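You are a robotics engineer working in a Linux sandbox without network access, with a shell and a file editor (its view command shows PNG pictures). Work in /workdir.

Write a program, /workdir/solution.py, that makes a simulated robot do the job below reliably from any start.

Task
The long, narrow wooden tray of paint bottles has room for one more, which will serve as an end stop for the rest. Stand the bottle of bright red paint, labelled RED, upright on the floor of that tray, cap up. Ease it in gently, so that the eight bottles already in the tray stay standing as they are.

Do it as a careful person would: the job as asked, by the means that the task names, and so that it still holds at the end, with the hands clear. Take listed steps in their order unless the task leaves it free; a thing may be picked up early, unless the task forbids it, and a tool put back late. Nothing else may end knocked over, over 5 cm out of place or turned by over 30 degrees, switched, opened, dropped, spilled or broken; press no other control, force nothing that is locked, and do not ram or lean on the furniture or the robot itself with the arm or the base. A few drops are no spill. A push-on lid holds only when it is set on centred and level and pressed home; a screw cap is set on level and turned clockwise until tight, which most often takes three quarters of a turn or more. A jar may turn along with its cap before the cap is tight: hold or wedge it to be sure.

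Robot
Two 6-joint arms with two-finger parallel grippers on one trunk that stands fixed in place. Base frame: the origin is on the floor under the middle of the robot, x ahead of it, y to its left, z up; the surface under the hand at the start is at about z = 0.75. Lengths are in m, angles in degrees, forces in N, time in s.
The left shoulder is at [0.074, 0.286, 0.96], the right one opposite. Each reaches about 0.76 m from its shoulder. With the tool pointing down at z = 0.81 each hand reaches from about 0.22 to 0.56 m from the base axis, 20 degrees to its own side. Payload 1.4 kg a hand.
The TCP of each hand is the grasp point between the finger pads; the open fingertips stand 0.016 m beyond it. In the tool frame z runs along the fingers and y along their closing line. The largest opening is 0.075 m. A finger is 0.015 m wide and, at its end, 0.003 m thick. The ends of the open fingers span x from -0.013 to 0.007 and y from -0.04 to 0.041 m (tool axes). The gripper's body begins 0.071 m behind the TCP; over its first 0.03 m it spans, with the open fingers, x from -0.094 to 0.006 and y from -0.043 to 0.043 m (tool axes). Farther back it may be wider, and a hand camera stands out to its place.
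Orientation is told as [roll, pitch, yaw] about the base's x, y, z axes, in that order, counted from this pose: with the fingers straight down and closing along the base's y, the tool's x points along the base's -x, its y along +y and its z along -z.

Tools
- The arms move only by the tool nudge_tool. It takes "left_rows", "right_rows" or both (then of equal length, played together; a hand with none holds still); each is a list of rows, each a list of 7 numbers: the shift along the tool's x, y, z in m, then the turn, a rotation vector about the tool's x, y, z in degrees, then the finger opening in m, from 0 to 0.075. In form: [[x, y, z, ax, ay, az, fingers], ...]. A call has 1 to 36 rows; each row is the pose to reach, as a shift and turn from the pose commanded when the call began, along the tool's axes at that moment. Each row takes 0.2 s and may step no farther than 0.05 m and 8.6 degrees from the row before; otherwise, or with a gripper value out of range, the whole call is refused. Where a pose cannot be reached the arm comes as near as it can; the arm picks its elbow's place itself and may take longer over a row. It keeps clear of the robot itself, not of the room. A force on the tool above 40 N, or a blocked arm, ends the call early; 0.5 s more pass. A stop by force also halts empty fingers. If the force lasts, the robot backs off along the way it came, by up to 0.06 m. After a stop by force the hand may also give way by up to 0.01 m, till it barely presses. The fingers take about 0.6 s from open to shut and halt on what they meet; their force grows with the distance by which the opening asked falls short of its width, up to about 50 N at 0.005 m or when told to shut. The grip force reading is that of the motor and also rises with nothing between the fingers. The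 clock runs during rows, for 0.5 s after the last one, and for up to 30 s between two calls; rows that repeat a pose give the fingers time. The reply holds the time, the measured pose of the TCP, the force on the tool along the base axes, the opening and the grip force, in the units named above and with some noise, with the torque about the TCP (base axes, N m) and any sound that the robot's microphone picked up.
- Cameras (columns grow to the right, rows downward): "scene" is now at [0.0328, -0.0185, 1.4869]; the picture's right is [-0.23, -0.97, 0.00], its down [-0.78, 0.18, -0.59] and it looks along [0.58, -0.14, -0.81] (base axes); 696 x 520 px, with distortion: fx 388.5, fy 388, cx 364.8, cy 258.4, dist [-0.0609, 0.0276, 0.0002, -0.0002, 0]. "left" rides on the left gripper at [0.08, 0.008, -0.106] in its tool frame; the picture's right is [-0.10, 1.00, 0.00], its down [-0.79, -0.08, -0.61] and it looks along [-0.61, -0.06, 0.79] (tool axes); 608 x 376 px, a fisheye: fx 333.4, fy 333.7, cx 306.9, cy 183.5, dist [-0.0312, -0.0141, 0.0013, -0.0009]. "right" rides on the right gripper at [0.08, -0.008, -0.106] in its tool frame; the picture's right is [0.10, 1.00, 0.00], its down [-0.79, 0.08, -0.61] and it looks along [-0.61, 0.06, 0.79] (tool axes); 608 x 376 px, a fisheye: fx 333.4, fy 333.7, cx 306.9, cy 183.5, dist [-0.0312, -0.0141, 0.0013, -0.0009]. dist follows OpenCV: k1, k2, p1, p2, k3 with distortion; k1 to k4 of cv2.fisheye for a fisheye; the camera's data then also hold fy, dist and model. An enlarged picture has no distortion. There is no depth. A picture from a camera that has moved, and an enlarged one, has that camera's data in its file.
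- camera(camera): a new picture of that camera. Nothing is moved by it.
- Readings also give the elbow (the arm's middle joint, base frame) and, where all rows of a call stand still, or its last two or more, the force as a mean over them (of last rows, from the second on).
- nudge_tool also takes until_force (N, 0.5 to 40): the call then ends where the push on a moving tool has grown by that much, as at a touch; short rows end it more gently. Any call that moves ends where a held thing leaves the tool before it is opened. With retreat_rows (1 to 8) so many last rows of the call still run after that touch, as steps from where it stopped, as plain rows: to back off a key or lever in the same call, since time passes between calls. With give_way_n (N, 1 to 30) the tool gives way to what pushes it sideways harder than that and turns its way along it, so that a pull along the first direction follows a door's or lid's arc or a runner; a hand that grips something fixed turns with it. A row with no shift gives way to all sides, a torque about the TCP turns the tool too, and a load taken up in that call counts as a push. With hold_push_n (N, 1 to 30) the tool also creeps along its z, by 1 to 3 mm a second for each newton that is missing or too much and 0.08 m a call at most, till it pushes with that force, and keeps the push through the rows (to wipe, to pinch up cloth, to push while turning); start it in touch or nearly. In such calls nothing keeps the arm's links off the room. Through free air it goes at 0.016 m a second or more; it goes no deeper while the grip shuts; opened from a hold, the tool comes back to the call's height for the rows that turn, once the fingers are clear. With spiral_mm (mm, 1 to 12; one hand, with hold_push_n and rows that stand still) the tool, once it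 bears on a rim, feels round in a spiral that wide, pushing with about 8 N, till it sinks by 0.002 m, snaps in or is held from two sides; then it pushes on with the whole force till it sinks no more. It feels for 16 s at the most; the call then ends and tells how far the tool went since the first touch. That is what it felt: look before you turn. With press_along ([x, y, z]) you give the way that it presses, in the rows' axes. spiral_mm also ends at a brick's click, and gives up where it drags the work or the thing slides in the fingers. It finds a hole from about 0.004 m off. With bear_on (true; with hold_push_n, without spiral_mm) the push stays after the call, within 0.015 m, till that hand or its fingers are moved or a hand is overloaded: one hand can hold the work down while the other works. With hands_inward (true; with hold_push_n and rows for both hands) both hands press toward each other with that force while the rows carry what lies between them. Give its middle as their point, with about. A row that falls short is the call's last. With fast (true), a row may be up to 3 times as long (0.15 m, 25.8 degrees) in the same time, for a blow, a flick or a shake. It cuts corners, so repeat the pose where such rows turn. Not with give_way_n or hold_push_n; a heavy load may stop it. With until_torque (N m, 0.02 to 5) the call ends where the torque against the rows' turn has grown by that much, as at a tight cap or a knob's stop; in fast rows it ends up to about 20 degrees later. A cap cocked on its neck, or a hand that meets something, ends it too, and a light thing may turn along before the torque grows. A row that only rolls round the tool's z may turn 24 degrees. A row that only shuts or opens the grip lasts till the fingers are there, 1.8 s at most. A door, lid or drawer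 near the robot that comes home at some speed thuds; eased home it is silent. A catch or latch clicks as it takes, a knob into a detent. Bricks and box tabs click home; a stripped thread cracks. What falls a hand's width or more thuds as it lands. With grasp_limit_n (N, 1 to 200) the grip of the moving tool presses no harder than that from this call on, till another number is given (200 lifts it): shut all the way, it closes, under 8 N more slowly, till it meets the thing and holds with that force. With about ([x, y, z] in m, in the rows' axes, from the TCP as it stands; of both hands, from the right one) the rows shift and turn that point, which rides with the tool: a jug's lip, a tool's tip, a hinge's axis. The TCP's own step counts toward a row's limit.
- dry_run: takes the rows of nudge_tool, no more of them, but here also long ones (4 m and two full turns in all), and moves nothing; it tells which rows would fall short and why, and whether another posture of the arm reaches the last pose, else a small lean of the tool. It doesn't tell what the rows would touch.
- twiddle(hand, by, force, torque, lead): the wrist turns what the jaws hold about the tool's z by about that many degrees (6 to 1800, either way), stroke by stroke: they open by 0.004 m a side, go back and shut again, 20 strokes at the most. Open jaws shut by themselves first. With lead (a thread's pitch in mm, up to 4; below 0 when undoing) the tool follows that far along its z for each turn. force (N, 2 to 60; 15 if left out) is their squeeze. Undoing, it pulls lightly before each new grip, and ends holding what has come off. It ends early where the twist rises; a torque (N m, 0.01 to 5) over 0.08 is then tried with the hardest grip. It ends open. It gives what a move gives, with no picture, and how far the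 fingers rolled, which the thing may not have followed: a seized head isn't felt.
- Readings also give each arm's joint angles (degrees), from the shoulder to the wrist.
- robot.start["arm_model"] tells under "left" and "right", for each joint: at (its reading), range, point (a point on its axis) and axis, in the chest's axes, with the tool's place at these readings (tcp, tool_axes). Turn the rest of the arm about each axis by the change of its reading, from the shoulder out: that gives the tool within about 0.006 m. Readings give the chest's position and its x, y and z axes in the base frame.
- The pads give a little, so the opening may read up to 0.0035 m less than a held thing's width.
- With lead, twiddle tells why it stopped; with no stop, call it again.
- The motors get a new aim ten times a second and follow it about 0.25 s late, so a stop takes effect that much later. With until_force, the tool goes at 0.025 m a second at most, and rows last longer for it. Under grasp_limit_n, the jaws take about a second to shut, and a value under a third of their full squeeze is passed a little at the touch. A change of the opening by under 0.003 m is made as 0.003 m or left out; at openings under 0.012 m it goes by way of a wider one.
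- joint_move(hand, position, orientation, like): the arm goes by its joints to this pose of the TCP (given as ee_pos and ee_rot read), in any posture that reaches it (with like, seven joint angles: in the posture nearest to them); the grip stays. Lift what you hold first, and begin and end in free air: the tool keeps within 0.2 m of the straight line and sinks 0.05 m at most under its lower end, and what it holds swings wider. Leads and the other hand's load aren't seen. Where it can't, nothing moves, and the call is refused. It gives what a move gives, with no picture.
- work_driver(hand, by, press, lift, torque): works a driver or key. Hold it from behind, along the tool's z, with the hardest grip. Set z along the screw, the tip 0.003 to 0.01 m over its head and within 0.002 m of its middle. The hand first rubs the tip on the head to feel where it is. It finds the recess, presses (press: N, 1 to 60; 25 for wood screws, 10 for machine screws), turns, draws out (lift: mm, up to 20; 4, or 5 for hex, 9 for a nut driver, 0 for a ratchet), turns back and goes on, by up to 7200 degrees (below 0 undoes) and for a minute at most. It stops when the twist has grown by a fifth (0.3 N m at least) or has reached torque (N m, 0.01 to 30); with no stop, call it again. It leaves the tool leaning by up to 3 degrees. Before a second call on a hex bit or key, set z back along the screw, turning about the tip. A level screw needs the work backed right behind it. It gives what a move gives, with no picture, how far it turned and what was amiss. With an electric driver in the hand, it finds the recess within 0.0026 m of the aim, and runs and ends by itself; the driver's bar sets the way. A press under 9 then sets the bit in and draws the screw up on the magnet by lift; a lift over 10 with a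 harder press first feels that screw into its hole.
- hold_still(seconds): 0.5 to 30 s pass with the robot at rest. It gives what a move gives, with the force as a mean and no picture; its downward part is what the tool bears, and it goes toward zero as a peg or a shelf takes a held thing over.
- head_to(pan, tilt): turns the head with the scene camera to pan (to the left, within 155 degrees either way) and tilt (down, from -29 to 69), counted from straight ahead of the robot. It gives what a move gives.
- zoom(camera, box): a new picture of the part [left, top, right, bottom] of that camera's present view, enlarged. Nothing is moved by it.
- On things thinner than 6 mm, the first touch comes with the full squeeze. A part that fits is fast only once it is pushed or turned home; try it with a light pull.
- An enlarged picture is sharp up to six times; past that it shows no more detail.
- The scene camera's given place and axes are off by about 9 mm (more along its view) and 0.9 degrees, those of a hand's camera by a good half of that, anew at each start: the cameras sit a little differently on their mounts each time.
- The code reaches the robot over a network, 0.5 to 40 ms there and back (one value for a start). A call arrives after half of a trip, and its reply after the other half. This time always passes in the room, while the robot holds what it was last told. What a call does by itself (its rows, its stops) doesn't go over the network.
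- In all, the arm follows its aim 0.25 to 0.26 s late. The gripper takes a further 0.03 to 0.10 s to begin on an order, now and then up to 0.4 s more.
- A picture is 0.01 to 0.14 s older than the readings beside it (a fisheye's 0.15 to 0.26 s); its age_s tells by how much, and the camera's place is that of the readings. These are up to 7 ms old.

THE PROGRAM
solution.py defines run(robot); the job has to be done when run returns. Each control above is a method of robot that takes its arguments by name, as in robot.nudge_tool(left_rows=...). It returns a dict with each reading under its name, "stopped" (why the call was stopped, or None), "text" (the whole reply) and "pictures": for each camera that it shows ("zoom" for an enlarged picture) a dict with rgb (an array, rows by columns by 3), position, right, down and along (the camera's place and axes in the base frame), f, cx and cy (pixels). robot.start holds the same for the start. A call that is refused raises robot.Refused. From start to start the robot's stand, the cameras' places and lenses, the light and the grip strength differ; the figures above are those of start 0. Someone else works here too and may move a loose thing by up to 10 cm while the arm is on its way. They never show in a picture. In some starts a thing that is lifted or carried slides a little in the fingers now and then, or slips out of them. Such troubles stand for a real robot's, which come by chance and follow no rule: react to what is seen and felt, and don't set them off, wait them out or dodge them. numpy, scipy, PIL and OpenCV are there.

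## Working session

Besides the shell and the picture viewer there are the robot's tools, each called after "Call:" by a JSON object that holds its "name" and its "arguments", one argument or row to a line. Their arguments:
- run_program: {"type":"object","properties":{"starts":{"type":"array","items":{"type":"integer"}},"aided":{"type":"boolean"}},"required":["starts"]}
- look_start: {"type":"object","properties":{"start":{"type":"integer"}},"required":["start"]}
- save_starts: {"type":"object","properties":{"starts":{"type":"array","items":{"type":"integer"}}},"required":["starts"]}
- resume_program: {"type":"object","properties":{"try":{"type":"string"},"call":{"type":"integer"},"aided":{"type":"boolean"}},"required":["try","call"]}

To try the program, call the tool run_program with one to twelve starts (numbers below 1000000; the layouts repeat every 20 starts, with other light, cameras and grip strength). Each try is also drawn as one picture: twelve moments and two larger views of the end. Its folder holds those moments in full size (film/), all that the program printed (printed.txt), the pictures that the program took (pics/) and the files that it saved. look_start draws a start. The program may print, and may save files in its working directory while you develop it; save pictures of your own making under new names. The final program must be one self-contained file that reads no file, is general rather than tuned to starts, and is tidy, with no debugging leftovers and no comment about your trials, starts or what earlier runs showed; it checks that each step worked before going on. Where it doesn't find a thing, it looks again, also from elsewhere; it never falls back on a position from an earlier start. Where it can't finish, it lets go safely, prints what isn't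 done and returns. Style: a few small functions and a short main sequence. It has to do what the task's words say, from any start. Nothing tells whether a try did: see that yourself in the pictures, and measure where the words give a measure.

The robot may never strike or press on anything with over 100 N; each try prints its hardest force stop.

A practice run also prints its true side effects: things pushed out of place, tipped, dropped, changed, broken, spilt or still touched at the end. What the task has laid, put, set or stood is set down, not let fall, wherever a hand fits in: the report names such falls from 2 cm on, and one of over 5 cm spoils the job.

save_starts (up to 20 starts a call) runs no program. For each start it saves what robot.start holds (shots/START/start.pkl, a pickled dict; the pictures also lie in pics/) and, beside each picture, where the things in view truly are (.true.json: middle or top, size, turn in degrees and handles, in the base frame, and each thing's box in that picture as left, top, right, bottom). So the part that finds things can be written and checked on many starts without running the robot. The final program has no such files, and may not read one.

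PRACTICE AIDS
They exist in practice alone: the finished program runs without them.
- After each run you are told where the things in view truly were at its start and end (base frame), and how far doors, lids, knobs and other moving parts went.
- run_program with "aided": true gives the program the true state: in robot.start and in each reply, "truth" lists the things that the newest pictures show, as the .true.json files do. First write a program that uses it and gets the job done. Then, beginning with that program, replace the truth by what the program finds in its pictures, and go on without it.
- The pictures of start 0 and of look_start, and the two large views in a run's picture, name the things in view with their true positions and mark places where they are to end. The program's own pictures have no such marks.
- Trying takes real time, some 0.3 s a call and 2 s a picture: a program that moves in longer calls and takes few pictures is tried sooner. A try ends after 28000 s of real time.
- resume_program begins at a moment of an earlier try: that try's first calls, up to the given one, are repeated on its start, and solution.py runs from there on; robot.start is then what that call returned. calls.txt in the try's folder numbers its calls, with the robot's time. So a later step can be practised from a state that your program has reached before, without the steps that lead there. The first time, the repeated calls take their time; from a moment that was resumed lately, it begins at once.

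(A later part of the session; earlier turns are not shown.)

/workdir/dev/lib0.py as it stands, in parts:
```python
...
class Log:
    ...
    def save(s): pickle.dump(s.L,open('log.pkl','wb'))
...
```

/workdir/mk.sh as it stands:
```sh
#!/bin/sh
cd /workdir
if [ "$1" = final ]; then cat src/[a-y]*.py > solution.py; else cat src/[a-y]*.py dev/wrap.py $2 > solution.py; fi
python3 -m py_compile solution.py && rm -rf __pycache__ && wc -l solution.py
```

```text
truly, at the start (base frame, m): red paint bottle middle [0.44, -0.359, 0.793], turned 111.0 degrees; red paint flip lid middle [0.441, -0.359, 0.845], turned to -0.0 degrees (shut 0.0, open 150.0); brown paint flip lid middle [0.416, 0.133, 0.849], turned to -0.0 degrees (shut 0.0, open 150.0); red paint bottle cap middle [0.44, -0.359, 0.832], turned 111.0 degrees; brown paint bottle cap middle [0.416, 0.133, 0.836], turned -135.0 degrees; black paint flip lid middle [0.445, 0.162, 0.849], turned to -0.0 degrees (shut 0.0, open 150.0); black paint bottle cap middle [0.445, 0.162, 0.836], turned -135.0 degrees; brown paint bottle middle [0.416, 0.133, 0.797], turned -135.0 degrees; orange-tipped pen middle [0.407, -0.349, 0.755], turned 119.0 degrees; butterfly painting middle [0.484, -0.205, 0.758], turned -135.0 degrees; white paint flip lid middle [0.474, 0.191, 0.849], turned to -0.0 degrees (shut 0.0, open 150.0); teal paint flip lid middle [0.536, -0.365, 0.845], turned to -0.0 degrees (shut 0.0, open 150.0); black paint bottle middle [0.445, 0.162, 0.797], turned -135.0 degrees; white paint bottle cap middle [0.474, 0.191, 0.836], turned -135.0 degrees; teal paint bottle cap middle [0.536, -0.365, 0.832], turned 143.0 degrees; orange-tipped pen cap middle [0.436, -0.397, 0.755], turned 119.0 degrees
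truly, at the end (base frame, m): red paint bottle middle [0.38, 0.093, 0.797], turned 168.0 degrees; rubber stamp middle [0.191, -0.728, 0.913], turned -125.0 degrees; rose window painting middle [0.344, -0.459, 0.758], turned -138.0 degrees; yellow paint flip lid middle [0.515, -0.432, 0.845], turned to -0.0 degrees (shut 0.0, open 150.0); yellow paint bottle cap middle [0.515, -0.432, 0.832], turned -178.0 degrees; orange-tipped pen cap middle [0.436, -0.397, 0.755], turned 119.0 degrees; orange-tipped pen middle [0.407, -0.349, 0.755], turned 119.0 degrees; short dotting tool middle [0.461, -0.561, 0.754], turned -17.0 degrees; yellow paint bottle middle [0.515, -0.432, 0.793], turned -178.0 degrees; teal paint flip lid middle [0.536, -0.365, 0.845], turned to -0.0 degrees (shut 0.0, open 150.0); teal paint bottle cap middle [0.536, -0.365, 0.832], turned 143.0 degrees; mount-board title card middle [0.088, -0.795, 0.881], turned -139.0 degrees; teal paint bottle middle [0.536, -0.365, 0.793], turned 143.0 degrees; red-tipped pen middle [0.54, -0.513, 0.755], turned 143.0 degrees; ink pad lid middle [0.18, -0.859, 0.894], turned to -0.0 degrees (shut 0.0, open 175.0); ink pad middle [0.18, -0.859, 0.886], turned -135.0 degrees
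truly, parts that move: red paint flip lid turns from 0 (shut) to 150 (open) degrees: -0 at the start, -0 to -0 on the way, -0 at the end; brown paint flip lid turns from 0 (shut) to 150 (open) degrees: -0 at the start, -0 to -0 on the way, -0 at the end; black paint flip lid turns from 0 (shut) to 150 (open) degrees: -0 at the start, -0 to -0 on the way, -0 at the end; white paint flip lid turns from 0 (shut) to 150 (open) degrees: -0 at the start, -0 to -0 on the way, -0 at the end; teal paint flip lid turns from 0 (shut) to 150 (open) degrees: -0 at the start, -0 to -0 on the way, -0 at the end; yellow paint flip lid turns from 0 (shut) to 150 (open) degrees: -0 at the start, -0 to -0 on the way, -0 at the end; pink paint flip lid turns from 0 (shut) to 150 (open) degrees: -0 at the start, -0 to -0 on the way, -0 at the end; purple paint flip lid turns from 0 (shut) to 150 (open) degrees: -0 at the start, -0 to -0 on the way, -0 at the end
The red bottle stands in the tray.

start 104: the program ran to its end; ended at 99 s after 114 calls; force stops 0; side effects: none; picture: runs/016_start104/film.png
truly, at the start (base frame, m): red paint bottle middle [0.476, -0.324, 0.793], turned 111.0 degrees; bottle tray top [0.53, 0.247, 0.754], turned -135.0 degrees; brown paint flip lid middle [0.451, 0.169, 0.849], turned to -0.0 degrees (shut 0.0, open 150.0); brown paint bottle cap middle [0.451, 0.168, 0.836], turned -135.0 degrees; black paint flip lid middle [0.48, 0.198, 0.849], turned to -0.0 degrees (shut 0.0, open 150.0); black paint bottle cap middle [0.48, 0.197, 0.836], turned -135.0 degrees; brown paint bottle middle [0.451, 0.168, 0.797], turned -135.0 degrees; rubber stamp middle [0.226, -0.693, 0.913], turned -125.0 degrees; rose window painting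 middle [0.379, -0.424, 0.758], turned -138.0 degrees; white paint flip lid middle [0.509, 0.227, 0.849], turned to -0.0 degrees (shut 0.0, open 150.0); black paint bottle middle [0.48, 0.197, 0.797], turned -135.0 degrees; white paint bottle cap middle [0.509, 0.226, 0.836], turned -135.0 degrees; white paint bottle middle [0.509, 0.226, 0.797], turned -135.0 degrees; pink paint flip lid middle [0.538, 0.256, 0.849], turned to -0.0 degrees (shut 0.0, open 150.0); pink paint bottle cap middle [0.538, 0.255, 0.836], turned -135.0 degrees; red paint flip lid middle [0.476, -0.324, 0.845], turned to -0.0 degrees (shut 0.0, open 150.0)
truly, at the end (base frame, m): red paint bottle middle [0.419, 0.136, 0.797], turned 164.0 degrees; rubber stamp middle [0.226, -0.693, 0.913], turned -125.0 degrees; rose window painting middle [0.379, -0.424, 0.758], turned -138.0 degrees; mount-board title card middle [0.124, -0.76, 0.881], turned -139.0 degrees; yellow paint flip lid middle [0.55, -0.396, 0.845], turned to -0.0 degrees (shut 0.0, open 150.0); short dotting tool middle [0.496, -0.526, 0.754], turned -17.0 degrees; orange-tipped pen middle [0.437, -0.316, 0.755], turned 122.0 degrees; orange-tipped pen cap middle [0.468, -0.362, 0.755], turned 122.0 degrees; yellow paint bottle cap middle [0.55, -0.397, 0.832], turned -178.0 degrees; ink pad lid middle [0.215, -0.823, 0.894], turned to -0.0 degrees (shut 0.0, open 175.0); ink pad middle [0.216, -0.824, 0.886], turned -135.0 degrees; card drawer middle [0.179, -0.767, 0.771], slid to 0.0 (shut 0.0, open 0.24); yellow paint bottle middle [0.55, -0.397, 0.793], turned -178.0 degrees; white paint flip lid middle [0.509, 0.227, 0.849], turned to -0.0 degrees (shut 0.0, open 150.0); black paint flip lid middle [0.48, 0.198, 0.849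], turned to -0.0 degrees (shut 0.0, open 150.0); teal paint flip lid middle [0.571, -0.33, 0.845], turned to -0.0 degrees (shut 0.0, open 150.0)
truly, parts that move: brown paint flip lid turns from 0 (shut) to 150 (open) degrees: -0 at the start, -0 to -0 on the way, -0 at the end; black paint flip lid turns from 0 (shut) to 150 (open) degrees: -0 at the start, -0 to -0 on the way, -0 at the end; white paint flip lid turns from 0 (shut) to 150 (open) degrees: -0 at the start, -0 to -0 on the way, -0 at the end; pink paint flip lid turns from 0 (shut) to 150 (open) degrees: -0 at the start, -0 to -0 on the way, -0 at the end; red paint flip lid turns from 0 (shut) to 150 (open) degrees: -0 at the start, -0 to -0 on the way, -0 at the end; yellow paint flip lid turns from 0 (shut) to 150 (open) degrees: -0 at the start, -0 to -0 on the way, -0 at the end; card drawer slides from 0 (shut) to 240 (open) mm: 0 at the start, 0 to 0 on the way, 0 at the end; ink pad lid turns from 0 (shut) to 175 (open) degrees: -0 at the start, -0 to -0 on the way, -0 at the end
Attempt 1: the bottle has slid down in the fingers
The red bottle stands in the tray.

start 105: the program ran to its end; ended at 73 s after 78 calls; force stops 0; side effects: none; picture: runs/016_start105/film.png
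truly, at the start (base frame, m): red paint bottle middle [0.476, -0.253, 0.793], turned 111.0 degrees; brown paint flip lid middle [0.451, 0.239, 0.849], turned to -0.0 degrees (shut 0.0, open 150.0); brown paint bottle cap middle [0.451, 0.239, 0.836], turned -135.0 degrees; red paint flip lid middle [0.476, -0.253, 0.845], turned to -0.0 degrees (shut 0.0, open 150.0); red paint bottle cap middle [0.476, -0.253, 0.832], turned 111.0 degrees; black paint flip lid middle [0.48, 0.268, 0.849], turned to -0.0 degrees (shut 0.0, open 150.0); orange-tipped pen middle [0.443, -0.243, 0.755], turned 119.0 degrees; black paint bottle cap middle [0.48, 0.268, 0.836], turned -135.0 degrees; brown paint bottle middle [0.451, 0.239, 0.797], turned -135.0 degrees; butterfly painting middle [0.519, -0.099, 0.758], turned -135.0 degrees; white paint flip lid middle [0.509, 0.297, 0.849], turned to -0.0 degrees (shut 0.0, open 150.0); black paint bottle middle [0.48, 0.268, 0.797], turned -135.0 degrees; white paint bottle cap middle [0.509, 0.297, 0.836], turned -135.0 degrees; orange-tipped pen cap middle [0.471, -0.291, 0.755], turned 119.0 degrees; teal paint flip lid middle [0.572, -0.259, 0.845], turned to -0.0 degrees (shut 0.0, open 150.0); rose window painting middle [0.379, -0.353, 0.758], turned -138.0 degrees
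truly, at the end (base frame, m): red paint bottle middle [0.414, 0.204, 0.797], turned 161.0 degrees; rubber stamp middle [0.226, -0.622, 0.913], turned -125.0 degrees; mount-board title card middle [0.124, -0.689, 0.881], turned -139.0 degrees; ink pad lid middle [0.215, -0.753, 0.894], turned to -0.0 degrees (shut 0.0, open 175.0); ink pad middle [0.216, -0.753, 0.886], turned -135.0 degrees; rose window painting middle [0.379, -0.353, 0.758], turned -138.0 degrees; card drawer middle [0.179, -0.697, 0.771], slid to 0.0 (shut 0.0, open 0.24); black paint flip lid middle [0.48, 0.268, 0.849], turned to -0.0 degrees (shut 0.0, open 150.0); brown paint flip lid middle [0.451, 0.239, 0.849], turned to -0.0 degrees (shut 0.0, open 150.0); white paint flip lid middle [0.509, 0.297, 0.849], turned to -0.0 degrees (shut 0.0, open 150.0); red paint flip lid middle [0.414, 0.204, 0.849], turned to -0.0 degrees (shut 0.0, open 150.0); black paint bottle cap middle [0.48, 0.268, 0.836], turned -135.0 degrees; brown paint bottle cap middle [0.451, 0.239, 0.836], turned -135.0 degrees; white paint bottle cap middle [0.509, 0.297, 0.836], turned -135.0 degrees; red paint bottle cap middle [0.414, 0.204, 0.836], turned 161.0 degrees; pink paint flip lid middle [0.538, 0.326, 0.849], turned to -0.0 degrees (shut 0.0, open 150.0)
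truly, parts that move: brown paint flip lid turns from 0 (shut) to 150 (open) degrees: -0 at the start, -0 to -0 on the way, -0 at the end; red paint flip lid turns from 0 (shut) to 150 (open) degrees: -0 at the start, -0 to -0 on the way, -0 at the end; black paint flip lid turns from 0 (shut) to 150 (open) degrees: -0 at the start, -0 to -0 on the way, -0 at the end; white paint flip lid turns from 0 (shut) to 150 (open) degrees: -0 at the start, -0 to -0 on the way, -0 at the end; teal paint flip lid turns from 0 (shut) to 150 (open) degrees: -0 at the start, -0 to -0 on the way, -0 at the end; yellow paint flip lid turns from 0 (shut) to 150 (open) degrees: -0 at the start, -0 to -0 on the way, -0 at the end; card drawer slides from 0 (shut) to 240 (open) mm: 0 at the start, 0 to 0 on the way, 0 at the end; pink paint flip lid turns from 0 (shut) to 150 (open) degrees: -0 at the start, -0 to -0 on the way, -0 at the end
The red bottle stands in the tray.

start 106: the program ran to its end; ended at 72 s after 82 calls; force stops 0; side effects: none; picture: runs/016_start106/film.png
truly, at the start (base frame, m): red paint bottle middle [0.44, -0.359, 0.793], turned 111.0 degrees; bottle tray top [0.495, 0.212, 0.754], turned -135.0 degrees; brown paint flip lid middle [0.416, 0.133, 0.849], turned to -0.0 degrees (shut 0.0, open 150.0); brown paint bottle cap middle [0.416, 0.133, 0.836], turned -135.0 degrees; black paint flip lid middle [0.445, 0.162, 0.849], turned to -0.0 degrees (shut 0.0, open 150.0); black paint bottle cap middle [0.445, 0.162, 0.836], turned -135.0 degrees; brown paint bottle middle [0.416, 0.133, 0.797], turned -135.0 degrees; rubber stamp middle [0.191, -0.728, 0.913], turned -125.0 degrees; black paint bottle middle [0.445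, 0.162, 0.797], turned -135.0 degrees; white paint bottle cap middle [0.474, 0.191, 0.836], turned -135.0 degrees; white paint bottle middle [0.474, 0.191, 0.797], turned -135.0 degrees; pink paint flip lid middle [0.502, 0.22, 0.849], turned to -0.0 degrees (shut 0.0, open 150.0); rose window painting middle [0.344, -0.459, 0.758], turned -138.0 degrees; pink paint bottle cap middle [0.503, 0.22, 0.836], turned -135.0 degrees; pink paint bottle middle [0.503, 0.22, 0.797], turned -135.0 degrees; short dotting tool middle [0.461, -0.561, 0.754], turned -17.0 degrees
truly, at the end (base frame, m): red paint bottle middle [0.385, 0.102, 0.797], turned 169.0 degrees; rubber stamp middle [0.191, -0.728, 0.913], turned -125.0 degrees; rose window painting middle [0.344, -0.459, 0.758], turned -138.0 degrees; yellow paint flip lid middle [0.515, -0.432, 0.845], turned to -0.0 degrees (shut 0.0, open 150.0); yellow paint bottle cap middle [0.515, -0.432, 0.832], turned -178.0 degrees; orange-tipped pen cap middle [0.435, -0.397, 0.755], turned 120.0 degrees; orange-tipped pen middle [0.406, -0.35, 0.755], turned 120.0 degrees; short dotting tool middle [0.461, -0.561, 0.754], turned -17.0 degrees; mount-board title card middle [0.088, -0.795, 0.881], turned -139.0 degrees; yellow paint bottle middle [0.515, -0.432, 0.793], turned -178.0 degrees; teal paint flip lid middle [0.536, -0.365, 0.845], turned to -0.0 degrees (shut 0.0, open 150.0); teal paint bottle cap middle [0.536, -0.365, 0.832], turned 143.0 degrees; ink pad lid middle [0.18, -0.859, 0.894], turned to -0.0 degrees (shut 0.0, open 175.0); ink pad middle [0.18, -0.859, 0.886], turned -135.0 degrees; pink paint flip lid middle [0.503, 0.22, 0.849], turned to -0.0 degrees (shut 0.0, open 150.0); red-tipped pen middle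 [0.54, -0.513, 0.755], turned 143.0 degrees
truly, parts that move: brown paint flip lid turns from 0 (shut) to 150 (open) degrees: -0 at the start, -0 to -0 on the way, -0 at the end; black paint flip lid turns from 0 (shut) to 150 (open) degrees: -0 at the start, -0 to -0 on the way, -0 at the end; pink paint flip lid turns from 0 (shut) to 150 (open) degrees: -0 at the start, -0 to -0 on the way, -0 at the end; red paint flip lid turns from 0 (shut) to 150 (open) degrees: -0 at the start, -0 to -0 on the way, -0 at the end; yellow paint flip lid turns from 0 (shut) to 150 (open) degrees: -0 at the start, -0 to -0 on the way, -0 at the end; ink pad lid turns from 0 (shut) to 175 (open) degrees: -0 at the start, -0 to -0 on the way, -0 at the end; card drawer slides from 0 (shut) to 240 (open) mm: 0 at the start, 0 to 0 on the way, 0 at the end; teal paint flip lid turns from 0 (shut) to 150 (open) degrees: -0 at the start, -0 to -0 on the way, -0 at the end
The red bottle stands in the tray.

start 107: the program ran to its end; ended at 72 s after 79 calls; force stops 0; side effects: none; picture: runs/016_start107/film.png
truly, at the start (base frame, m): red paint bottle middle [0.476, -0.324, 0.793], turned 111.0 degrees; bottle tray top [0.53, 0.247, 0.754], turned -135.0 degrees; brown paint flip lid middle [0.451, 0.169, 0.849], turned to -0.0 degrees (shut 0.0, open 150.0); brown paint bottle cap middle [0.451, 0.168, 0.836], turned -135.0 degrees; brown paint bottle middle [0.451, 0.168, 0.797], turned -135.0 degrees; black paint flip lid middle [0.48, 0.198, 0.849], turned to -0.0 degrees (shut 0.0, open 150.0); black paint bottle cap middle [0.48, 0.197, 0.836], turned -135.0 degrees; black paint bottle middle [0.48, 0.197, 0.797], turned -135.0 degrees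; white paint flip lid middle [0.509, 0.227, 0.849], turned to -0.0 degrees (shut 0.0, open 150.0); rubber stamp middle [0.226, -0.693, 0.913], turned -125.0 degrees; white paint bottle cap middle [0.509, 0.226, 0.836], turned -135.0 degrees; white paint bottle middle [0.509, 0.226, 0.797], turned -135.0 degrees; pink paint flip lid middle [0.538, 0.256, 0.849], turned to -0.0 degrees (shut 0.0, open 150.0); rose window painting middle [0.379, -0.424, 0.758], turned -138.0 degrees; pink paint bottle cap middle [0.538, 0.255, 0.836], turned -135.0 degrees; pink paint bottle middle [0.538, 0.255, 0.797], turned -135.0 degrees
truly, at the end (base frame, m): red paint bottle middle [0.417, 0.13, 0.797], turned 162.0 degrees; rubber stamp middle [0.226, -0.693, 0.913], turned -125.0 degrees; rose window painting middle [0.379, -0.424, 0.758], turned -138.0 degrees; mount-board title card middle [0.124, -0.76, 0.881], turned -139.0 degrees; yellow paint flip lid middle [0.55, -0.396, 0.845], turned to -0.0 degrees (shut 0.0, open 150.0); short dotting tool middle [0.496, -0.526, 0.754], turned -17.0 degrees; ink pad lid middle [0.215, -0.823, 0.894], turned to -0.0 degrees (shut 0.0, open 175.0); yellow paint bottle cap middle [0.55, -0.397, 0.832], turned -178.0 degrees; orange-tipped pen cap middle [0.471, -0.362, 0.755], turned 119.0 degrees; ink pad middle [0.216, -0.824, 0.886], turned -135.0 degrees; orange-tipped pen middle [0.443, -0.314, 0.755], turned 119.0 degrees; card drawer middle [0.179, -0.767, 0.771], slid to 0.0 (shut 0.0, open 0.24); yellow paint bottle middle [0.55, -0.397, 0.793], turned -178.0 degrees; white paint flip lid middle [0.509, 0.227, 0.849], turned to -0.0 degrees (shut 0.0, open 150.0); black paint flip lid middle [0.48, 0.198, 0.849], turned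 to -0.0 degrees (shut 0.0, open 150.0); pink paint flip lid middle [0.538, 0.256, 0.849], turned to -0.0 degrees (shut 0.0, open 150.0)
truly, parts that move: brown paint flip lid turns from 0 (shut) to 150 (open) degrees: -0 at the start, -0 to -0 on the way, -0 at the end; black paint flip lid turns from 0 (shut) to 150 (open) degrees: -0 at the start, -0 to -0 on the way, -0 at the end; white paint flip lid turns from 0 (shut) to 150 (open) degrees: -0 at the start, -0 to -0 on the way, -0 at the end; pink paint flip lid turns from 0 (shut) to 150 (open) degrees: -0 at the start, -0 to -0 on the way, -0 at the end; red paint flip lid turns from 0 (shut) to 150 (open) degrees: -0 at the start, -0 to -0 on the way, -0 at the end; yellow paint flip lid turns from 0 (shut) to 150 (open) degrees: -0 at the start, -0 to -0 on the way, -0 at the end; ink pad lid turns from 0 (shut) to 175 (open) degrees: -0 at the start, -0 to -0 on the way, -0 at the end; card drawer slides from 0 (shut) to 240 (open) mm: 0 at the start, 0 to 0 on the way, 0 at the end
The red bottle stands in the tray.

start 108: the program ran to its end; ended at 73 s after 80 calls; force stops 0; side effects: none; picture: runs/016_start108/film.png
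truly, at the start (base frame, m): red paint bottle middle [0.476, -0.253, 0.793], turned 111.0 degrees; bottle tray top [0.53, 0.318, 0.754], turned -135.0 degrees; rubber stamp middle [0.226, -0.622, 0.913], turned -125.0 degrees; brown paint flip lid middle [0.451, 0.239, 0.849], turned to -0.0 degrees (shut 0.0, open 150.0); brown paint bottle cap middle [0.451, 0.239, 0.836], turned -135.0 degrees; rose window painting middle [0.379, -0.353, 0.758], turned -138.0 degrees; black paint flip lid middle [0.48, 0.268, 0.849], turned to -0.0 degrees (shut 0.0, open 150.0); brown paint bottle middle [0.451, 0.239, 0.797], turned -135.0 degrees; black paint bottle cap middle [0.48, 0.268, 0.836], turned -135.0 degrees; mount-board title card middle [0.124, -0.689, 0.881], turned -139.0 degrees; black paint bottle middle [0.48, 0.268, 0.797], turned -135.0 degrees; short dotting tool middle [0.496, -0.455, 0.754], turned -17.0 degrees; white paint flip lid middle [0.509, 0.297, 0.849], turned to -0.0 degrees (shut 0.0, open 150.0); white paint bottle cap middle [0.509, 0.297, 0.836], turned -135.0 degrees; ink pad lid middle [0.215, -0.753, 0.894], turned to -0.0 degrees (shut 0.0, open 175.0); ink pad middle [0.216, -0.753, 0.886], turned -135.0 degrees
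truly, at the end (base frame, m): red paint bottle middle [0.412, 0.199, 0.797], turned 159.0 degrees; rubber stamp middle [0.226, -0.622, 0.913], turned -125.0 degrees; mount-board title card middle [0.124, -0.689, 0.881], turned -139.0 degrees; ink pad lid middle [0.215, -0.753, 0.894], turned to -0.0 degrees (shut 0.0, open 175.0); ink pad middle [0.216, -0.753, 0.886], turned -135.0 degrees; card drawer middle [0.179, -0.697, 0.771], slid to 0.0 (shut 0.0, open 0.24); rose window painting middle [0.379, -0.353, 0.758], turned -138.0 degrees; short dotting tool middle [0.496, -0.455, 0.754], turned -17.0 degrees; black paint flip lid middle [0.48, 0.268, 0.849], turned to -0.0 degrees (shut 0.0, open 150.0); brown paint flip lid middle [0.451, 0.239, 0.849], turned to -0.0 degrees (shut 0.0, open 150.0); white paint flip lid middle [0.509, 0.297, 0.849], turned to -0.0 degrees (shut 0.0, open 150.0); black paint bottle cap middle [0.48, 0.268, 0.836], turned -135.0 degrees; brown paint bottle cap middle [0.451, 0.239, 0.836], turned -135.0 degrees; red paint flip lid middle [0.412, 0.2, 0.849], turned to -0.0 degrees (shut 0.0, open 150.0); white paint bottle cap middle [0.509, 0.297, 0.836], turned -135.0 degrees; pink paint flip lid middle [0.538, 0.326, 0.849], turned to -0.0 degrees (shut 0.0, open 150.0)
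truly, parts that move: brown paint flip lid turns from 0 (shut) to 150 (open) degrees: -0 at the start, -0 to -0 on the way, -0 at the end; black paint flip lid turns from 0 (shut) to 150 (open) degrees: -0 at the start, -0 to -0 on the way, -0 at the end; white paint flip lid turns from 0 (shut) to 150 (open) degrees: -0 at the start, -0 to -0 on the way, -0 at the end; ink pad lid turns from 0 (shut) to 175 (open) degrees: -0 at the start, -0 to -0 on the way, -0 at the end; card drawer slides from 0 (shut) to 240 (open) mm: 0 at the start, 0 to 0 on the way, 0 at the end; red paint flip lid turns from 0 (shut) to 150 (open) degrees: -0 at the start, -0 to -0 on the way, -0 at the end; yellow paint flip lid turns from 0 (shut) to 150 (open) degrees: -0 at the start, -0 to -0 on the way, -0 at the end; pink paint flip lid turns from 0 (shut) to 150 (open) degrees: -0 at the start, -0 to -0 on the way, -0 at the end
The red bottle stands in the tray.

start 109: the program ran to its end; ended at 71 s after 80 calls; force stops 0; side effects: none; picture: runs/016_start109/film.png
truly, at the start (base frame, m): red paint bottle middle [0.44, -0.359, 0.793], turned 111.0 degrees; bottle tray top [0.495, 0.212, 0.754], turned -135.0 degrees; brown paint flip lid middle [0.416, 0.133, 0.849], turned to -0.0 degrees (shut 0.0, open 150.0); brown paint bottle cap middle [0.416, 0.133, 0.836], turned -135.0 degrees; red paint flip lid middle [0.441, -0.359, 0.845], turned to -0.0 degrees (shut 0.0, open 150.0); red paint bottle cap middle [0.44, -0.359, 0.832], turned 111.0 degrees; black paint flip lid middle [0.445, 0.162, 0.849], turned to -0.0 degrees (shut 0.0, open 150.0); black paint bottle cap middle [0.445, 0.162, 0.836], turned -135.0 degrees; brown paint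 bottle middle [0.416, 0.133, 0.797], turned -135.0 degrees; white paint flip lid middle [0.474, 0.191, 0.849], turned to -0.0 degrees (shut 0.0, open 150.0); black paint bottle middle [0.445, 0.162, 0.797], turned -135.0 degrees; orange-tipped pen middle [0.407, -0.349, 0.755], turned 119.0 degrees; white paint bottle cap middle [0.474, 0.191, 0.836], turned -135.0 degrees; butterfly painting middle [0.484, -0.205, 0.758], turned -135.0 degrees; teal paint flip lid middle [0.536, -0.365, 0.845], turned to -0.0 degrees (shut 0.0, open 150.0); teal paint bottle cap middle [0.536, -0.365, 0.832], turned 143.0 degrees
truly, at the end (base frame, m): red paint bottle middle [0.381, 0.097, 0.797], turned 171.0 degrees; rubber stamp middle [0.191, -0.728, 0.913], turned -125.0 degrees; rose window painting middle [0.344, -0.459, 0.758], turned -138.0 degrees; yellow paint flip lid middle [0.515, -0.432, 0.845], turned to -0.0 degrees (shut 0.0, open 150.0); yellow paint bottle cap middle [0.515, -0.432, 0.832], turned -178.0 degrees; orange-tipped pen cap middle [0.434, -0.397, 0.755], turned 120.0 degrees; orange-tipped pen middle [0.405, -0.35, 0.755], turned 120.0 degrees; short dotting tool middle [0.461, -0.561, 0.754], turned -17.0 degrees; yellow paint bottle middle [0.515, -0.432, 0.793], turned -178.0 degrees; teal paint flip lid middle [0.536, -0.365, 0.845], turned to -0.0 degrees (shut 0.0, open 150.0); teal paint bottle cap middle [0.536, -0.365, 0.832], turned 143.0 degrees; mount-board title card middle [0.088, -0.795, 0.881], turned -139.0 degrees; teal paint bottle middle [0.536, -0.365, 0.793], turned 143.0 degrees; red-tipped pen middle [0.54, -0.513, 0.755], turned 143.0 degrees; ink pad lid middle [0.18, -0.859, 0.894], turned to -0.0 degrees (shut 0.0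, open 175.0); ink pad middle [0.18, -0.859, 0.886], turned -135.0 degrees
truly, parts that move: brown paint flip lid turns from 0 (shut) to 150 (open) degrees: -0 at the start, -0 to -0 on the way, -0 at the end; red paint flip lid turns from 0 (shut) to 150 (open) degrees: -0 at the start, -0 to -0 on the way, -0 at the end; black paint flip lid turns from 0 (shut) to 150 (open) degrees: -0 at the start, -0 to -0 on the way, -0 at the end; white paint flip lid turns from 0 (shut) to 150 (open) degrees: -0 at the start, -0 to -0 on the way, -0 at the end; teal paint flip lid turns from 0 (shut) to 150 (open) degrees: -0 at the start, -0 to -0 on the way, -0 at the end; yellow paint flip lid turns from 0 (shut) to 150 (open) degrees: -0 at the start, -0 to -0 on the way, -0 at the end; pink paint flip lid turns from 0 (shut) to 150 (open) degrees: -0 at the start, -0 to -0 on the way, -0 at the end; purple paint flip lid turns from 0 (shut) to 150 (open) degrees: -0 at the start, -0 to -0 on the way, -0 at the end
The red bottle stands in the tray.

start 110: the program ran to its end; ended at 71 s after 79 calls; force stops 0; side effects: none; picture: runs/016_start110/film.png
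truly, at the start (base frame, m): red paint bottle middle [0.476, -0.324, 0.793], turned 111.0 degrees; bottle tray top [0.53, 0.247, 0.754], turned -135.0 degrees; brown paint flip lid middle [0.451, 0.169, 0.849], turned to -0.0 degrees (shut 0.0, open 150.0); brown paint bottle cap middle [0.451, 0.168, 0.836], turned -135.0 degrees; rubber stamp middle [0.226, -0.693, 0.913], turned -125.0 degrees; black paint flip lid middle [0.48, 0.198, 0.849], turned to -0.0 degrees (shut 0.0, open 150.0); black paint bottle cap middle [0.48, 0.197, 0.836], turned -135.0 degrees; brown paint bottle middle [0.451, 0.168, 0.797], turned -135.0 degrees; rose window painting middle [0.379, -0.424, 0.758], turned -138.0 degrees; white paint flip lid middle [0.509, 0.227, 0.849], turned to -0.0 degrees (shut 0.0, open 150.0); white paint bottle cap middle [0.509, 0.226, 0.836], turned -135.0 degrees; black paint bottle middle [0.48, 0.197, 0.797], turned -135.0 degrees; pink paint flip lid middle [0.538, 0.256, 0.849], turned to -0.0 degrees (shut 0.0, open 150.0); white paint bottle middle [0.509, 0.226, 0.797], turned -135.0 degrees; red paint flip lid middle [0.476, -0.324, 0.845], turned to -0.0 degrees (shut 0.0, open 150.0); pink paint bottle cap middle [0.538, 0.255, 0.836], turned -135.0 degrees
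truly, at the end (base frame, m): red paint bottle middle [0.417, 0.135, 0.797], turned 162.0 degrees; rubber stamp middle [0.226, -0.693, 0.913], turned -125.0 degrees; rose window painting middle [0.379, -0.424, 0.758], turned -138.0 degrees; mount-board title card middle [0.124, -0.76, 0.881], turned -139.0 degrees; yellow paint flip lid middle [0.55, -0.396, 0.845], turned to -0.0 degrees (shut 0.0, open 150.0); short dotting tool middle [0.496, -0.526, 0.754], turned -17.0 degrees; ink pad lid middle [0.215, -0.823, 0.894], turned to -0.0 degrees (shut 0.0, open 175.0); orange-tipped pen cap middle [0.47, -0.362, 0.755], turned 120.0 degrees; yellow paint bottle cap middle [0.55, -0.397, 0.832], turned -178.0 degrees; ink pad middle [0.216, -0.824, 0.886], turned -135.0 degrees; orange-tipped pen middle [0.441, -0.314, 0.755], turned 120.0 degrees; card drawer middle [0.179, -0.767, 0.771], slid to 0.0 (shut 0.0, open 0.24); yellow paint bottle middle [0.55, -0.397, 0.793], turned -178.0 degrees; white paint flip lid middle [0.509, 0.227, 0.849], turned to -0.0 degrees (shut 0.0, open 150.0); teal paint flip lid middle [0.571, -0.33, 0.845], turned to -0.0 degrees (shut 0.0, open 150.0); black paint flip lid middle [0.48, 0.198, 0.849], turned to -0.0 degrees (shut 0.0, open 150.0)
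truly, parts that move: brown paint flip lid turns from 0 (shut) to 150 (open) degrees: -0 at the start, -0 to -0 on the way, -0 at the end; black paint flip lid turns from 0 (shut) to 150 (open) degrees: -0 at the start, -0 to -0 on the way, -0 at the end; white paint flip lid turns from 0 (shut) to 150 (open) degrees: -0 at the start, -0 to -0 on the way, -0 at the end; pink paint flip lid turns from 0 (shut) to 150 (open) degrees: -0 at the start, -0 to -0 on the way, -0 at the end; red paint flip lid turns from 0 (shut) to 150 (open) degrees: -0 at the start, -0 to -0 on the way, -0 at the end; yellow paint flip lid turns from 0 (shut) to 150 (open) degrees: -0 at the start, -0 to -0 on the way, -0 at the end; ink pad lid turns from 0 (shut) to 175 (open) degrees: -0 at the start, -0 to -0 on the way, -0 at the end; card drawer slides from 0 (shut) to 240 (open) mm: 0 at the start, 0 to 0 on the way, 0 at the end
The red bottle stands in the tray.

start 111: the program ran to its end; ended at 71 s after 81 calls; force stops 0; side effects: none; picture: runs/016_start111/film.png
truly, at the start (base frame, m): red paint bottle middle [0.476, -0.253, 0.793], turned 111.0 degrees; bottle tray top [0.53, 0.318, 0.754], turned -135.0 degrees; rubber stamp middle [0.226, -0.622, 0.913], turned -125.0 degrees; brown paint flip lid middle [0.451, 0.239, 0.849], turned to -0.0 degrees (shut 0.0, open 150.0); brown paint bottle cap middle [0.451, 0.239, 0.836], turned -135.0 degrees; rose window painting middle [0.379, -0.353, 0.758], turned -138.0 degrees; short dotting tool middle [0.496, -0.455, 0.754], turned -17.0 degrees; black paint flip lid middle [0.48, 0.268, 0.849], turned to -0.0 degrees (shut 0.0, open 150.0); brown paint bottle middle [0.451, 0.239,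 0.797], turned -135.0 degrees; black paint bottle cap middle [0.48, 0.268, 0.836], turned -135.0 degrees; ink pad lid middle [0.215, -0.753, 0.894], turned to -0.0 degrees (shut 0.0, open 175.0); ink pad middle [0.216, -0.753, 0.886], turned -135.0 degrees; black paint bottle middle [0.48, 0.268, 0.797], turned -135.0 degrees; yellow paint flip lid middle [0.55, -0.326, 0.845], turned to -0.0 degrees (shut 0.0, open 150.0); mount-board title card middle [0.124, -0.689, 0.881], turned -139.0 degrees; white paint flip lid middle [0.509, 0.297, 0.849], turned to -0.0 degrees (shut 0.0, open 150.0)
truly, at the end (base frame, m): red paint bottle middle [0.415, 0.207, 0.797], turned 163.0 degrees; rubber stamp middle [0.226, -0.622, 0.913], turned -125.0 degrees; mount-board title card middle [0.124, -0.689, 0.881], turned -139.0 degrees; ink pad lid middle [0.215, -0.753, 0.894], turned to -0.0 degrees (shut 0.0, open 175.0); ink pad middle [0.216, -0.753, 0.886], turned -135.0 degrees; rose window painting middle [0.379, -0.353, 0.758], turned -138.0 degrees; card drawer middle [0.179, -0.697, 0.771], slid to 0.0 (shut 0.0, open 0.24); short dotting tool middle [0.496, -0.455, 0.754], turned -17.0 degrees; black paint flip lid middle [0.48, 0.268, 0.849], turned to -0.0 degrees (shut 0.0, open 150.0); brown paint flip lid middle [0.451, 0.239, 0.849], turned to -0.0 degrees (shut 0.0, open 150.0); red paint flip lid middle [0.415, 0.207, 0.849], turned to -0.0 degrees (shut 0.0, open 150.0); white paint flip lid middle [0.509, 0.297, 0.849], turned to -0.0 degrees (shut 0.0, open 150.0); black paint bottle cap middle [0.48, 0.268, 0.836], turned -135.0 degrees; brown paint bottle cap middle [0.451, 0.239, 0.836], turned -135.0 degrees; red paint bottle cap middle [0.415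, 0.207, 0.836], turned 163.0 degrees; white paint bottle cap middle [0.509, 0.297, 0.836], turned -135.0 degrees
truly, parts that move: brown paint flip lid turns from 0 (shut) to 150 (open) degrees: -0 at the start, -0 to -0 on the way, -0 at the end; black paint flip lid turns from 0 (shut) to 150 (open) degrees: -0 at the start, -0 to -0 on the way, -0 at the end; ink pad lid turns from 0 (shut) to 175 (open) degrees: -0 at the start, -0 to -0 on the way, -0 at the end; yellow paint flip lid turns from 0 (shut) to 150 (open) degrees: -0 at the start, -0 to -0 on the way, -0 at the end; white paint flip lid turns from 0 (shut) to 150 (open) degrees: -0 at the start, -0 to -0 on the way, -0 at the end; red paint flip lid turns from 0 (shut) to 150 (open) degrees: -0 at the start, -0 to -0 on the way, -0 at the end; card drawer slides from 0 (shut) to 240 (open) mm: 0 at the start, 0 to 0 on the way, 0 at the end; teal paint flip lid turns from 0 (shut) to 150 (open) degrees: -0 at the start, -0 to -0 on the way, -0 at the end
The red bottle stands in the tray.
```

View /workdir/runs/016_start102/film.png

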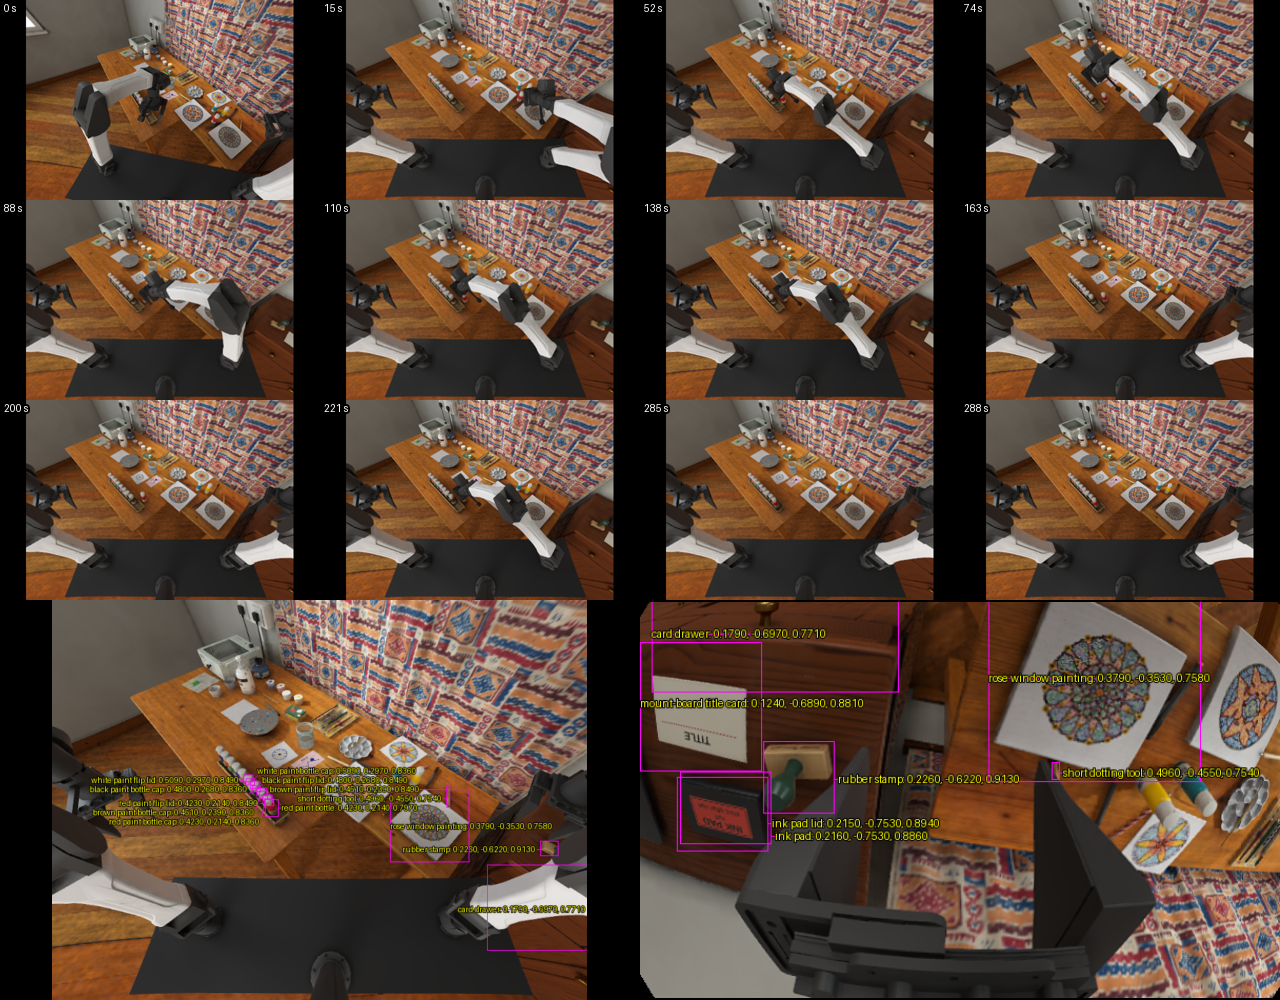

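```bash
cd /workdir; ls runs/016_start102 runs/016_start102/pics | head -150 | tr '\n' ' '; sed -n 1,90p runs/016_start102/calls.txt | tr '\n' ';'; ls dev
```

```text
runs/016_start102: calls.txt film film.png pics printed.txt solution.py  runs/016_start102/pics: 000_left.json 000_left.png 000_right.json 000_right.png 000_scene.json 000_scene.png 007_scene.json 007_scene.png 008_zoom.json 008_zoom.png 010_scene.json 010_scene.png 011_zoom.json 011_zoom.png 014_right.json 014_right.png 017_right.json 017_right.png 019_right.json 019_right.png 021_right.json 021_right.png 023_right.json 023_right.png 028_right.json 028_right.png 030_right.json 030_right.png 032_right.json 032_right.png 036_right.json 036_right.png 038_right.json 038_right.png 040_right.json 040_right.png 042_right.json 042_right.png 045_right.json 045_right.png 047_right.json 047_right.png 049_right.json 049_right.png 052_right.json 052_right.png 055_right.json 055_right.png 057_right.json 057_right.png 059_right.json 059_right.png 062_right.json 062_right.png 064_right.json 064_right.png 066_right.json 066_right.png 069_right.json 069_right.png 072_right.json 072_right.png 103_scene.json 103_scene.png 104_zoom.json 104_zoom.png 106_scene.json 106_scene.png 107_zoom.json 107_zoom.png 111_right.json 111_right.png 113_right.json 113_right.png 115_right.json 115_right.png 117_right.json 117_right.png 120_right.json 120_right.png 122_right.json 122_right.png 124_right.json 124_right.png 126_scene.json 126_scene.png 127_zoom.json 127_zoom.png 146_scene.json 146_scene.png 147_zoom.json 147_zoom.png 149_scene.json 149_scene.png 150_zoom.json 150_zoom.png 153_right.json 153_right.png 156_right.json 156_right.png 158_right.json 158_right.png 160_right.json 160_right.png 163_right.json 163_right.png 168_right.json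 168_right.png 170_right.json 170_right.png 172_scene.json 172_scene.png 173_zoom.json 173_zoom.png 195_scene.json 195_scene.png 196_zoom.json 196_zoom.png 198_scene.json 198_scene.png 199_zoom.json 199_zoom.png 202_right.json 202_right.png 204_right.json 204_right.png 207_right.json 207_right.png 209_right.json 209_right.png 211_right.json 211_right.png 213_right.json 213_right.png 215_right.json 215_right.png 217_scene.json 217_scene.png 218_zoom.json 218_zoom.png 236_scene.json 1 0.7 s nudge_tool;2 3.6 s nudge_tool;3 4.6 s nudge_tool;4 6.5 s nudge_tool;5 7.6 s head_to;6 7.6 s camera;7 7.9 s zoom;8 9.9 s head_to;9 9.9 s camera;10 10.0 s zoom;11 12.8 s nudge_tool;12 14.2 s nudge_tool;13 14.2 s camera;14 15.4 s nudge_tool;15 15.4 s camera;16 17.1 s nudge_tool;17 17.1 s camera;18 18.4 s nudge_tool;19 18.4 s camera;20 19.6 s nudge_tool;21 19.6 s camera;22 20.5 s nudge_tool;23 21.2 s nudge_tool;24 22.9 s nudge_tool;25 22.9 s camera;26 24.3 s nudge_tool;27 24.3 s camera;28 25.2 s nudge_tool;29 25.2 s camera;30 26.5 s nudge_tool;31 27.5 s hold_still;32 27.5 s camera;33 28.5 s nudge_tool;34 28.6 s camera;35 29.8 s nudge_tool;36 29.9 s camera;37 31.1 s nudge_tool;38 31.1 s camera;39 32.4 s nudge_tool;40 32.4 s camera;41 33.7 s nudge_tool;42 33.7 s camera;43 35.0 s nudge_tool;44 35.0 s camera;45 36.2 s nudge_tool;46 37.2 s hold_still;47 37.3 s camera;48 38.6 s nudge_tool;49 38.7 s camera;50 39.9 s nudge_tool;51 39.9 s camera;52 42.2 s nudge_tool;53 42.3 s camera;54 44.6 s nudge_tool;55 44.6 s camera;56 47.1 s nudge_tool;57 47.1 s camera;58 49.4 s nudge_tool;59 49.4 s camera;60 52.2 s nudge_tool;61 52.2 s camera;62 53.3 s nudge_tool;63 54.0 s nudge_tool;64 54.0 s camera;65 55.4 s nudge_tool;66 56.1 s nudge_tool;67 56.8 s nudge_tool;68 57.7 s nudge_tool;69 58.8 s nudge_tool;70 59.5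 s nudge_tool;71 60.2 s nudge_tool;72 61.0 s nudge_tool;73 61.7 s nudge_tool;74 62.4 s nudge_tool;75 63.1 s nudge_tool;76 63.8 s nudge_tool;77 64.7 s nudge_tool;78 65.5 s nudge_tool;79 66.4 s nudge_tool;80 67.2 s nudge_tool;81 67.9 s nudge_tool;82 68.6 s nudge_tool;83 69.3 s nudge_tool;84 70.4 s nudge_tool;85 72.2 s nudge_tool;86 72.9 s nudge_tool;87 74.0 s nudge_tool;88 79.1 s nudge_tool;89 80.1 s head_to;90 80.1 s camera;cam.py
data.py
e1.py
e2.py
e3.py
kin.py
lag.py
lib0.py
marg.py
mont.py
ov.py
reach.py
reach2.py
reach3.py
slip.py
sum.py
t1.py
t10.py
t2.py
t3.py
t4.py
t5.py
t6.py
t7.py
t8.py
t9.py
vt.py
wrap.py
x_cap.py
x_moved.py
```

```bash
cd /workdir; cp solution.py final_v9.py; ./mk.sh dev; cat dev/mont.py; python3 - <<'E'
from PIL import Image
d='runs/016_start102/pics/'
fs=['057','059','062','064','066','069','072','122','124']
W,H=608,376
im=Image.new('RGB',(W*3,H*3))
for i,f in enumerate(fs): im.paste(Image.open(d+f+'_right.png'),((i%3)*W,(i//3)*H))
im.save('pics/m102.png')
E
```

```text
854 solution.py
import sys,cv2,numpy as np
def mont(ims,out,cols=2,w=696):
    ims=[cv2.imread(i) if isinstance(i,str) else i for i in ims]
    ims=[cv2.resize(i,(w,int(i.shape[0]*w/i.shape[1])),interpolation=cv2.INTER_AREA if i.shape[1]>w else cv2.INTER_CUBIC) for i in ims]
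    rows=[]
    for k in range(0,len(ims),cols):
        r=ims[k:k+cols]; h=max(i.shape[0] for i in r)
        r=[np.pad(i,((0,h-i.shape[0]),(0,0),(0,0))) for i in r]+[np.zeros((h,w,3),np.uint8)]*(cols-len(r))
        rows.append(np.hstack(r))
    cv2.imwrite(out,np.vstack(rows))
if __name__=='__main__': mont(sys.argv[4:],sys.argv[1],int(sys.argv[2]),int(sys.argv[3]))
```

Call:
{"name": "run_program", "arguments": {
  "starts": [102],
  "aided": true
}}

```text
start 102: the program ran to its end; ended at 70 s after 78 calls; force stops 0; side effects: none; picture: runs/017_start102/film.png
truly, at the start (base frame, m): red paint bottle middle [0.476, -0.253, 0.793], turned 111.0 degrees; bottle tray top [0.53, 0.318, 0.754], turned -135.0 degrees; rubber stamp middle [0.226, -0.622, 0.913], turned -125.0 degrees; brown paint flip lid middle [0.451, 0.239, 0.849], turned to -0.0 degrees (shut 0.0, open 150.0); brown paint bottle cap middle [0.451, 0.239, 0.836], turned -135.0 degrees; short dotting tool middle [0.496, -0.455, 0.754], turned -17.0 degrees; rose window painting middle [0.379, -0.353, 0.758], turned -138.0 degrees; black paint flip lid middle [0.48, 0.268, 0.849], turned to -0.0 degrees (shut 0.0, open 150.0); brown paint bottle middle [0.451, 0.239, 0.797], turned -135.0 degrees; black paint bottle cap middle [0.48, 0.268, 0.836], turned -135.0 degrees; black paint bottle middle [0.48, 0.268, 0.797], turned -135.0 degrees; white paint flip lid middle [0.509, 0.297, 0.849], turned to -0.0 degrees (shut 0.0, open 150.0); ink pad middle [0.216, -0.753, 0.886], turned -135.0 degrees; white paint bottle cap middle [0.509, 0.297, 0.836], turned -135.0 degrees; yellow paint flip lid middle [0.55, -0.326, 0.845], turned to -0.0 degrees (shut 0.0,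 open 150.0); yellow paint bottle cap middle [0.55, -0.326, 0.832], turned -178.0 degrees
truly, at the end (base frame, m): red paint bottle middle [0.415, 0.203, 0.797], turned 163.0 degrees; rubber stamp middle [0.226, -0.622, 0.913], turned -125.0 degrees; mount-board title card middle [0.124, -0.689, 0.881], turned -139.0 degrees; ink pad lid middle [0.215, -0.753, 0.894], turned to -0.0 degrees (shut 0.0, open 175.0); ink pad middle [0.216, -0.753, 0.886], turned -135.0 degrees; rose window painting middle [0.379, -0.353, 0.758], turned -138.0 degrees; card drawer middle [0.179, -0.697, 0.771], slid to 0.0 (shut 0.0, open 0.24); brown paint flip lid middle [0.451, 0.239, 0.849], turned to -0.0 degrees (shut 0.0, open 150.0); black paint flip lid middle [0.48, 0.268, 0.849], turned to -0.0 degrees (shut 0.0, open 150.0); red paint flip lid middle [0.415, 0.204, 0.849], turned to -0.0 degrees (shut 0.0, open 150.0); brown paint bottle cap middle [0.451, 0.239, 0.836], turned -135.0 degrees; white paint flip lid middle [0.509, 0.297, 0.849], turned to -0.0 degrees (shut 0.0, open 150.0); black paint bottle cap middle [0.48, 0.268, 0.836], turned -135.0 degrees; red paint bottle cap middle [0.415, 0.203, 0.836], turned 163.0 degrees; white paint bottle cap middle [0.509, 0.297, 0.836], turned -135.0 degrees; pink paint flip lid middle [0.538, 0.326, 0.849], turned to -0.0 degrees (shut 0.0, open 150.0)
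truly, parts that move: brown paint flip lid turns from 0 (shut) to 150 (open) degrees: -0 at the start, -0 to -0 on the way, -0 at the end; black paint flip lid turns from 0 (shut) to 150 (open) degrees: -0 at the start, -0 to -0 on the way, -0 at the end; white paint flip lid turns from 0 (shut) to 150 (open) degrees: -0 at the start, -0 to -0 on the way, -0 at the end; yellow paint flip lid turns from 0 (shut) to 150 (open) degrees: -0 at the start, -0 to -0 on the way, -0 at the end; card drawer slides from 0 (shut) to 240 (open) mm: 0 at the start, 0 to 0 on the way, 0 at the end; red paint flip lid turns from 0 (shut) to 150 (open) degrees: -0 at the start, -0 to -0 on the way, -0 at the end; pink paint flip lid turns from 0 (shut) to 150 (open) degrees: -0 at the start, -0 to -0 on the way, -0 at the end; teal paint flip lid turns from 0 (shut) to 150 (open) degrees: -0 at the start, -0 to -0 on the way, -0 at the end
The red bottle stands in the tray.
```

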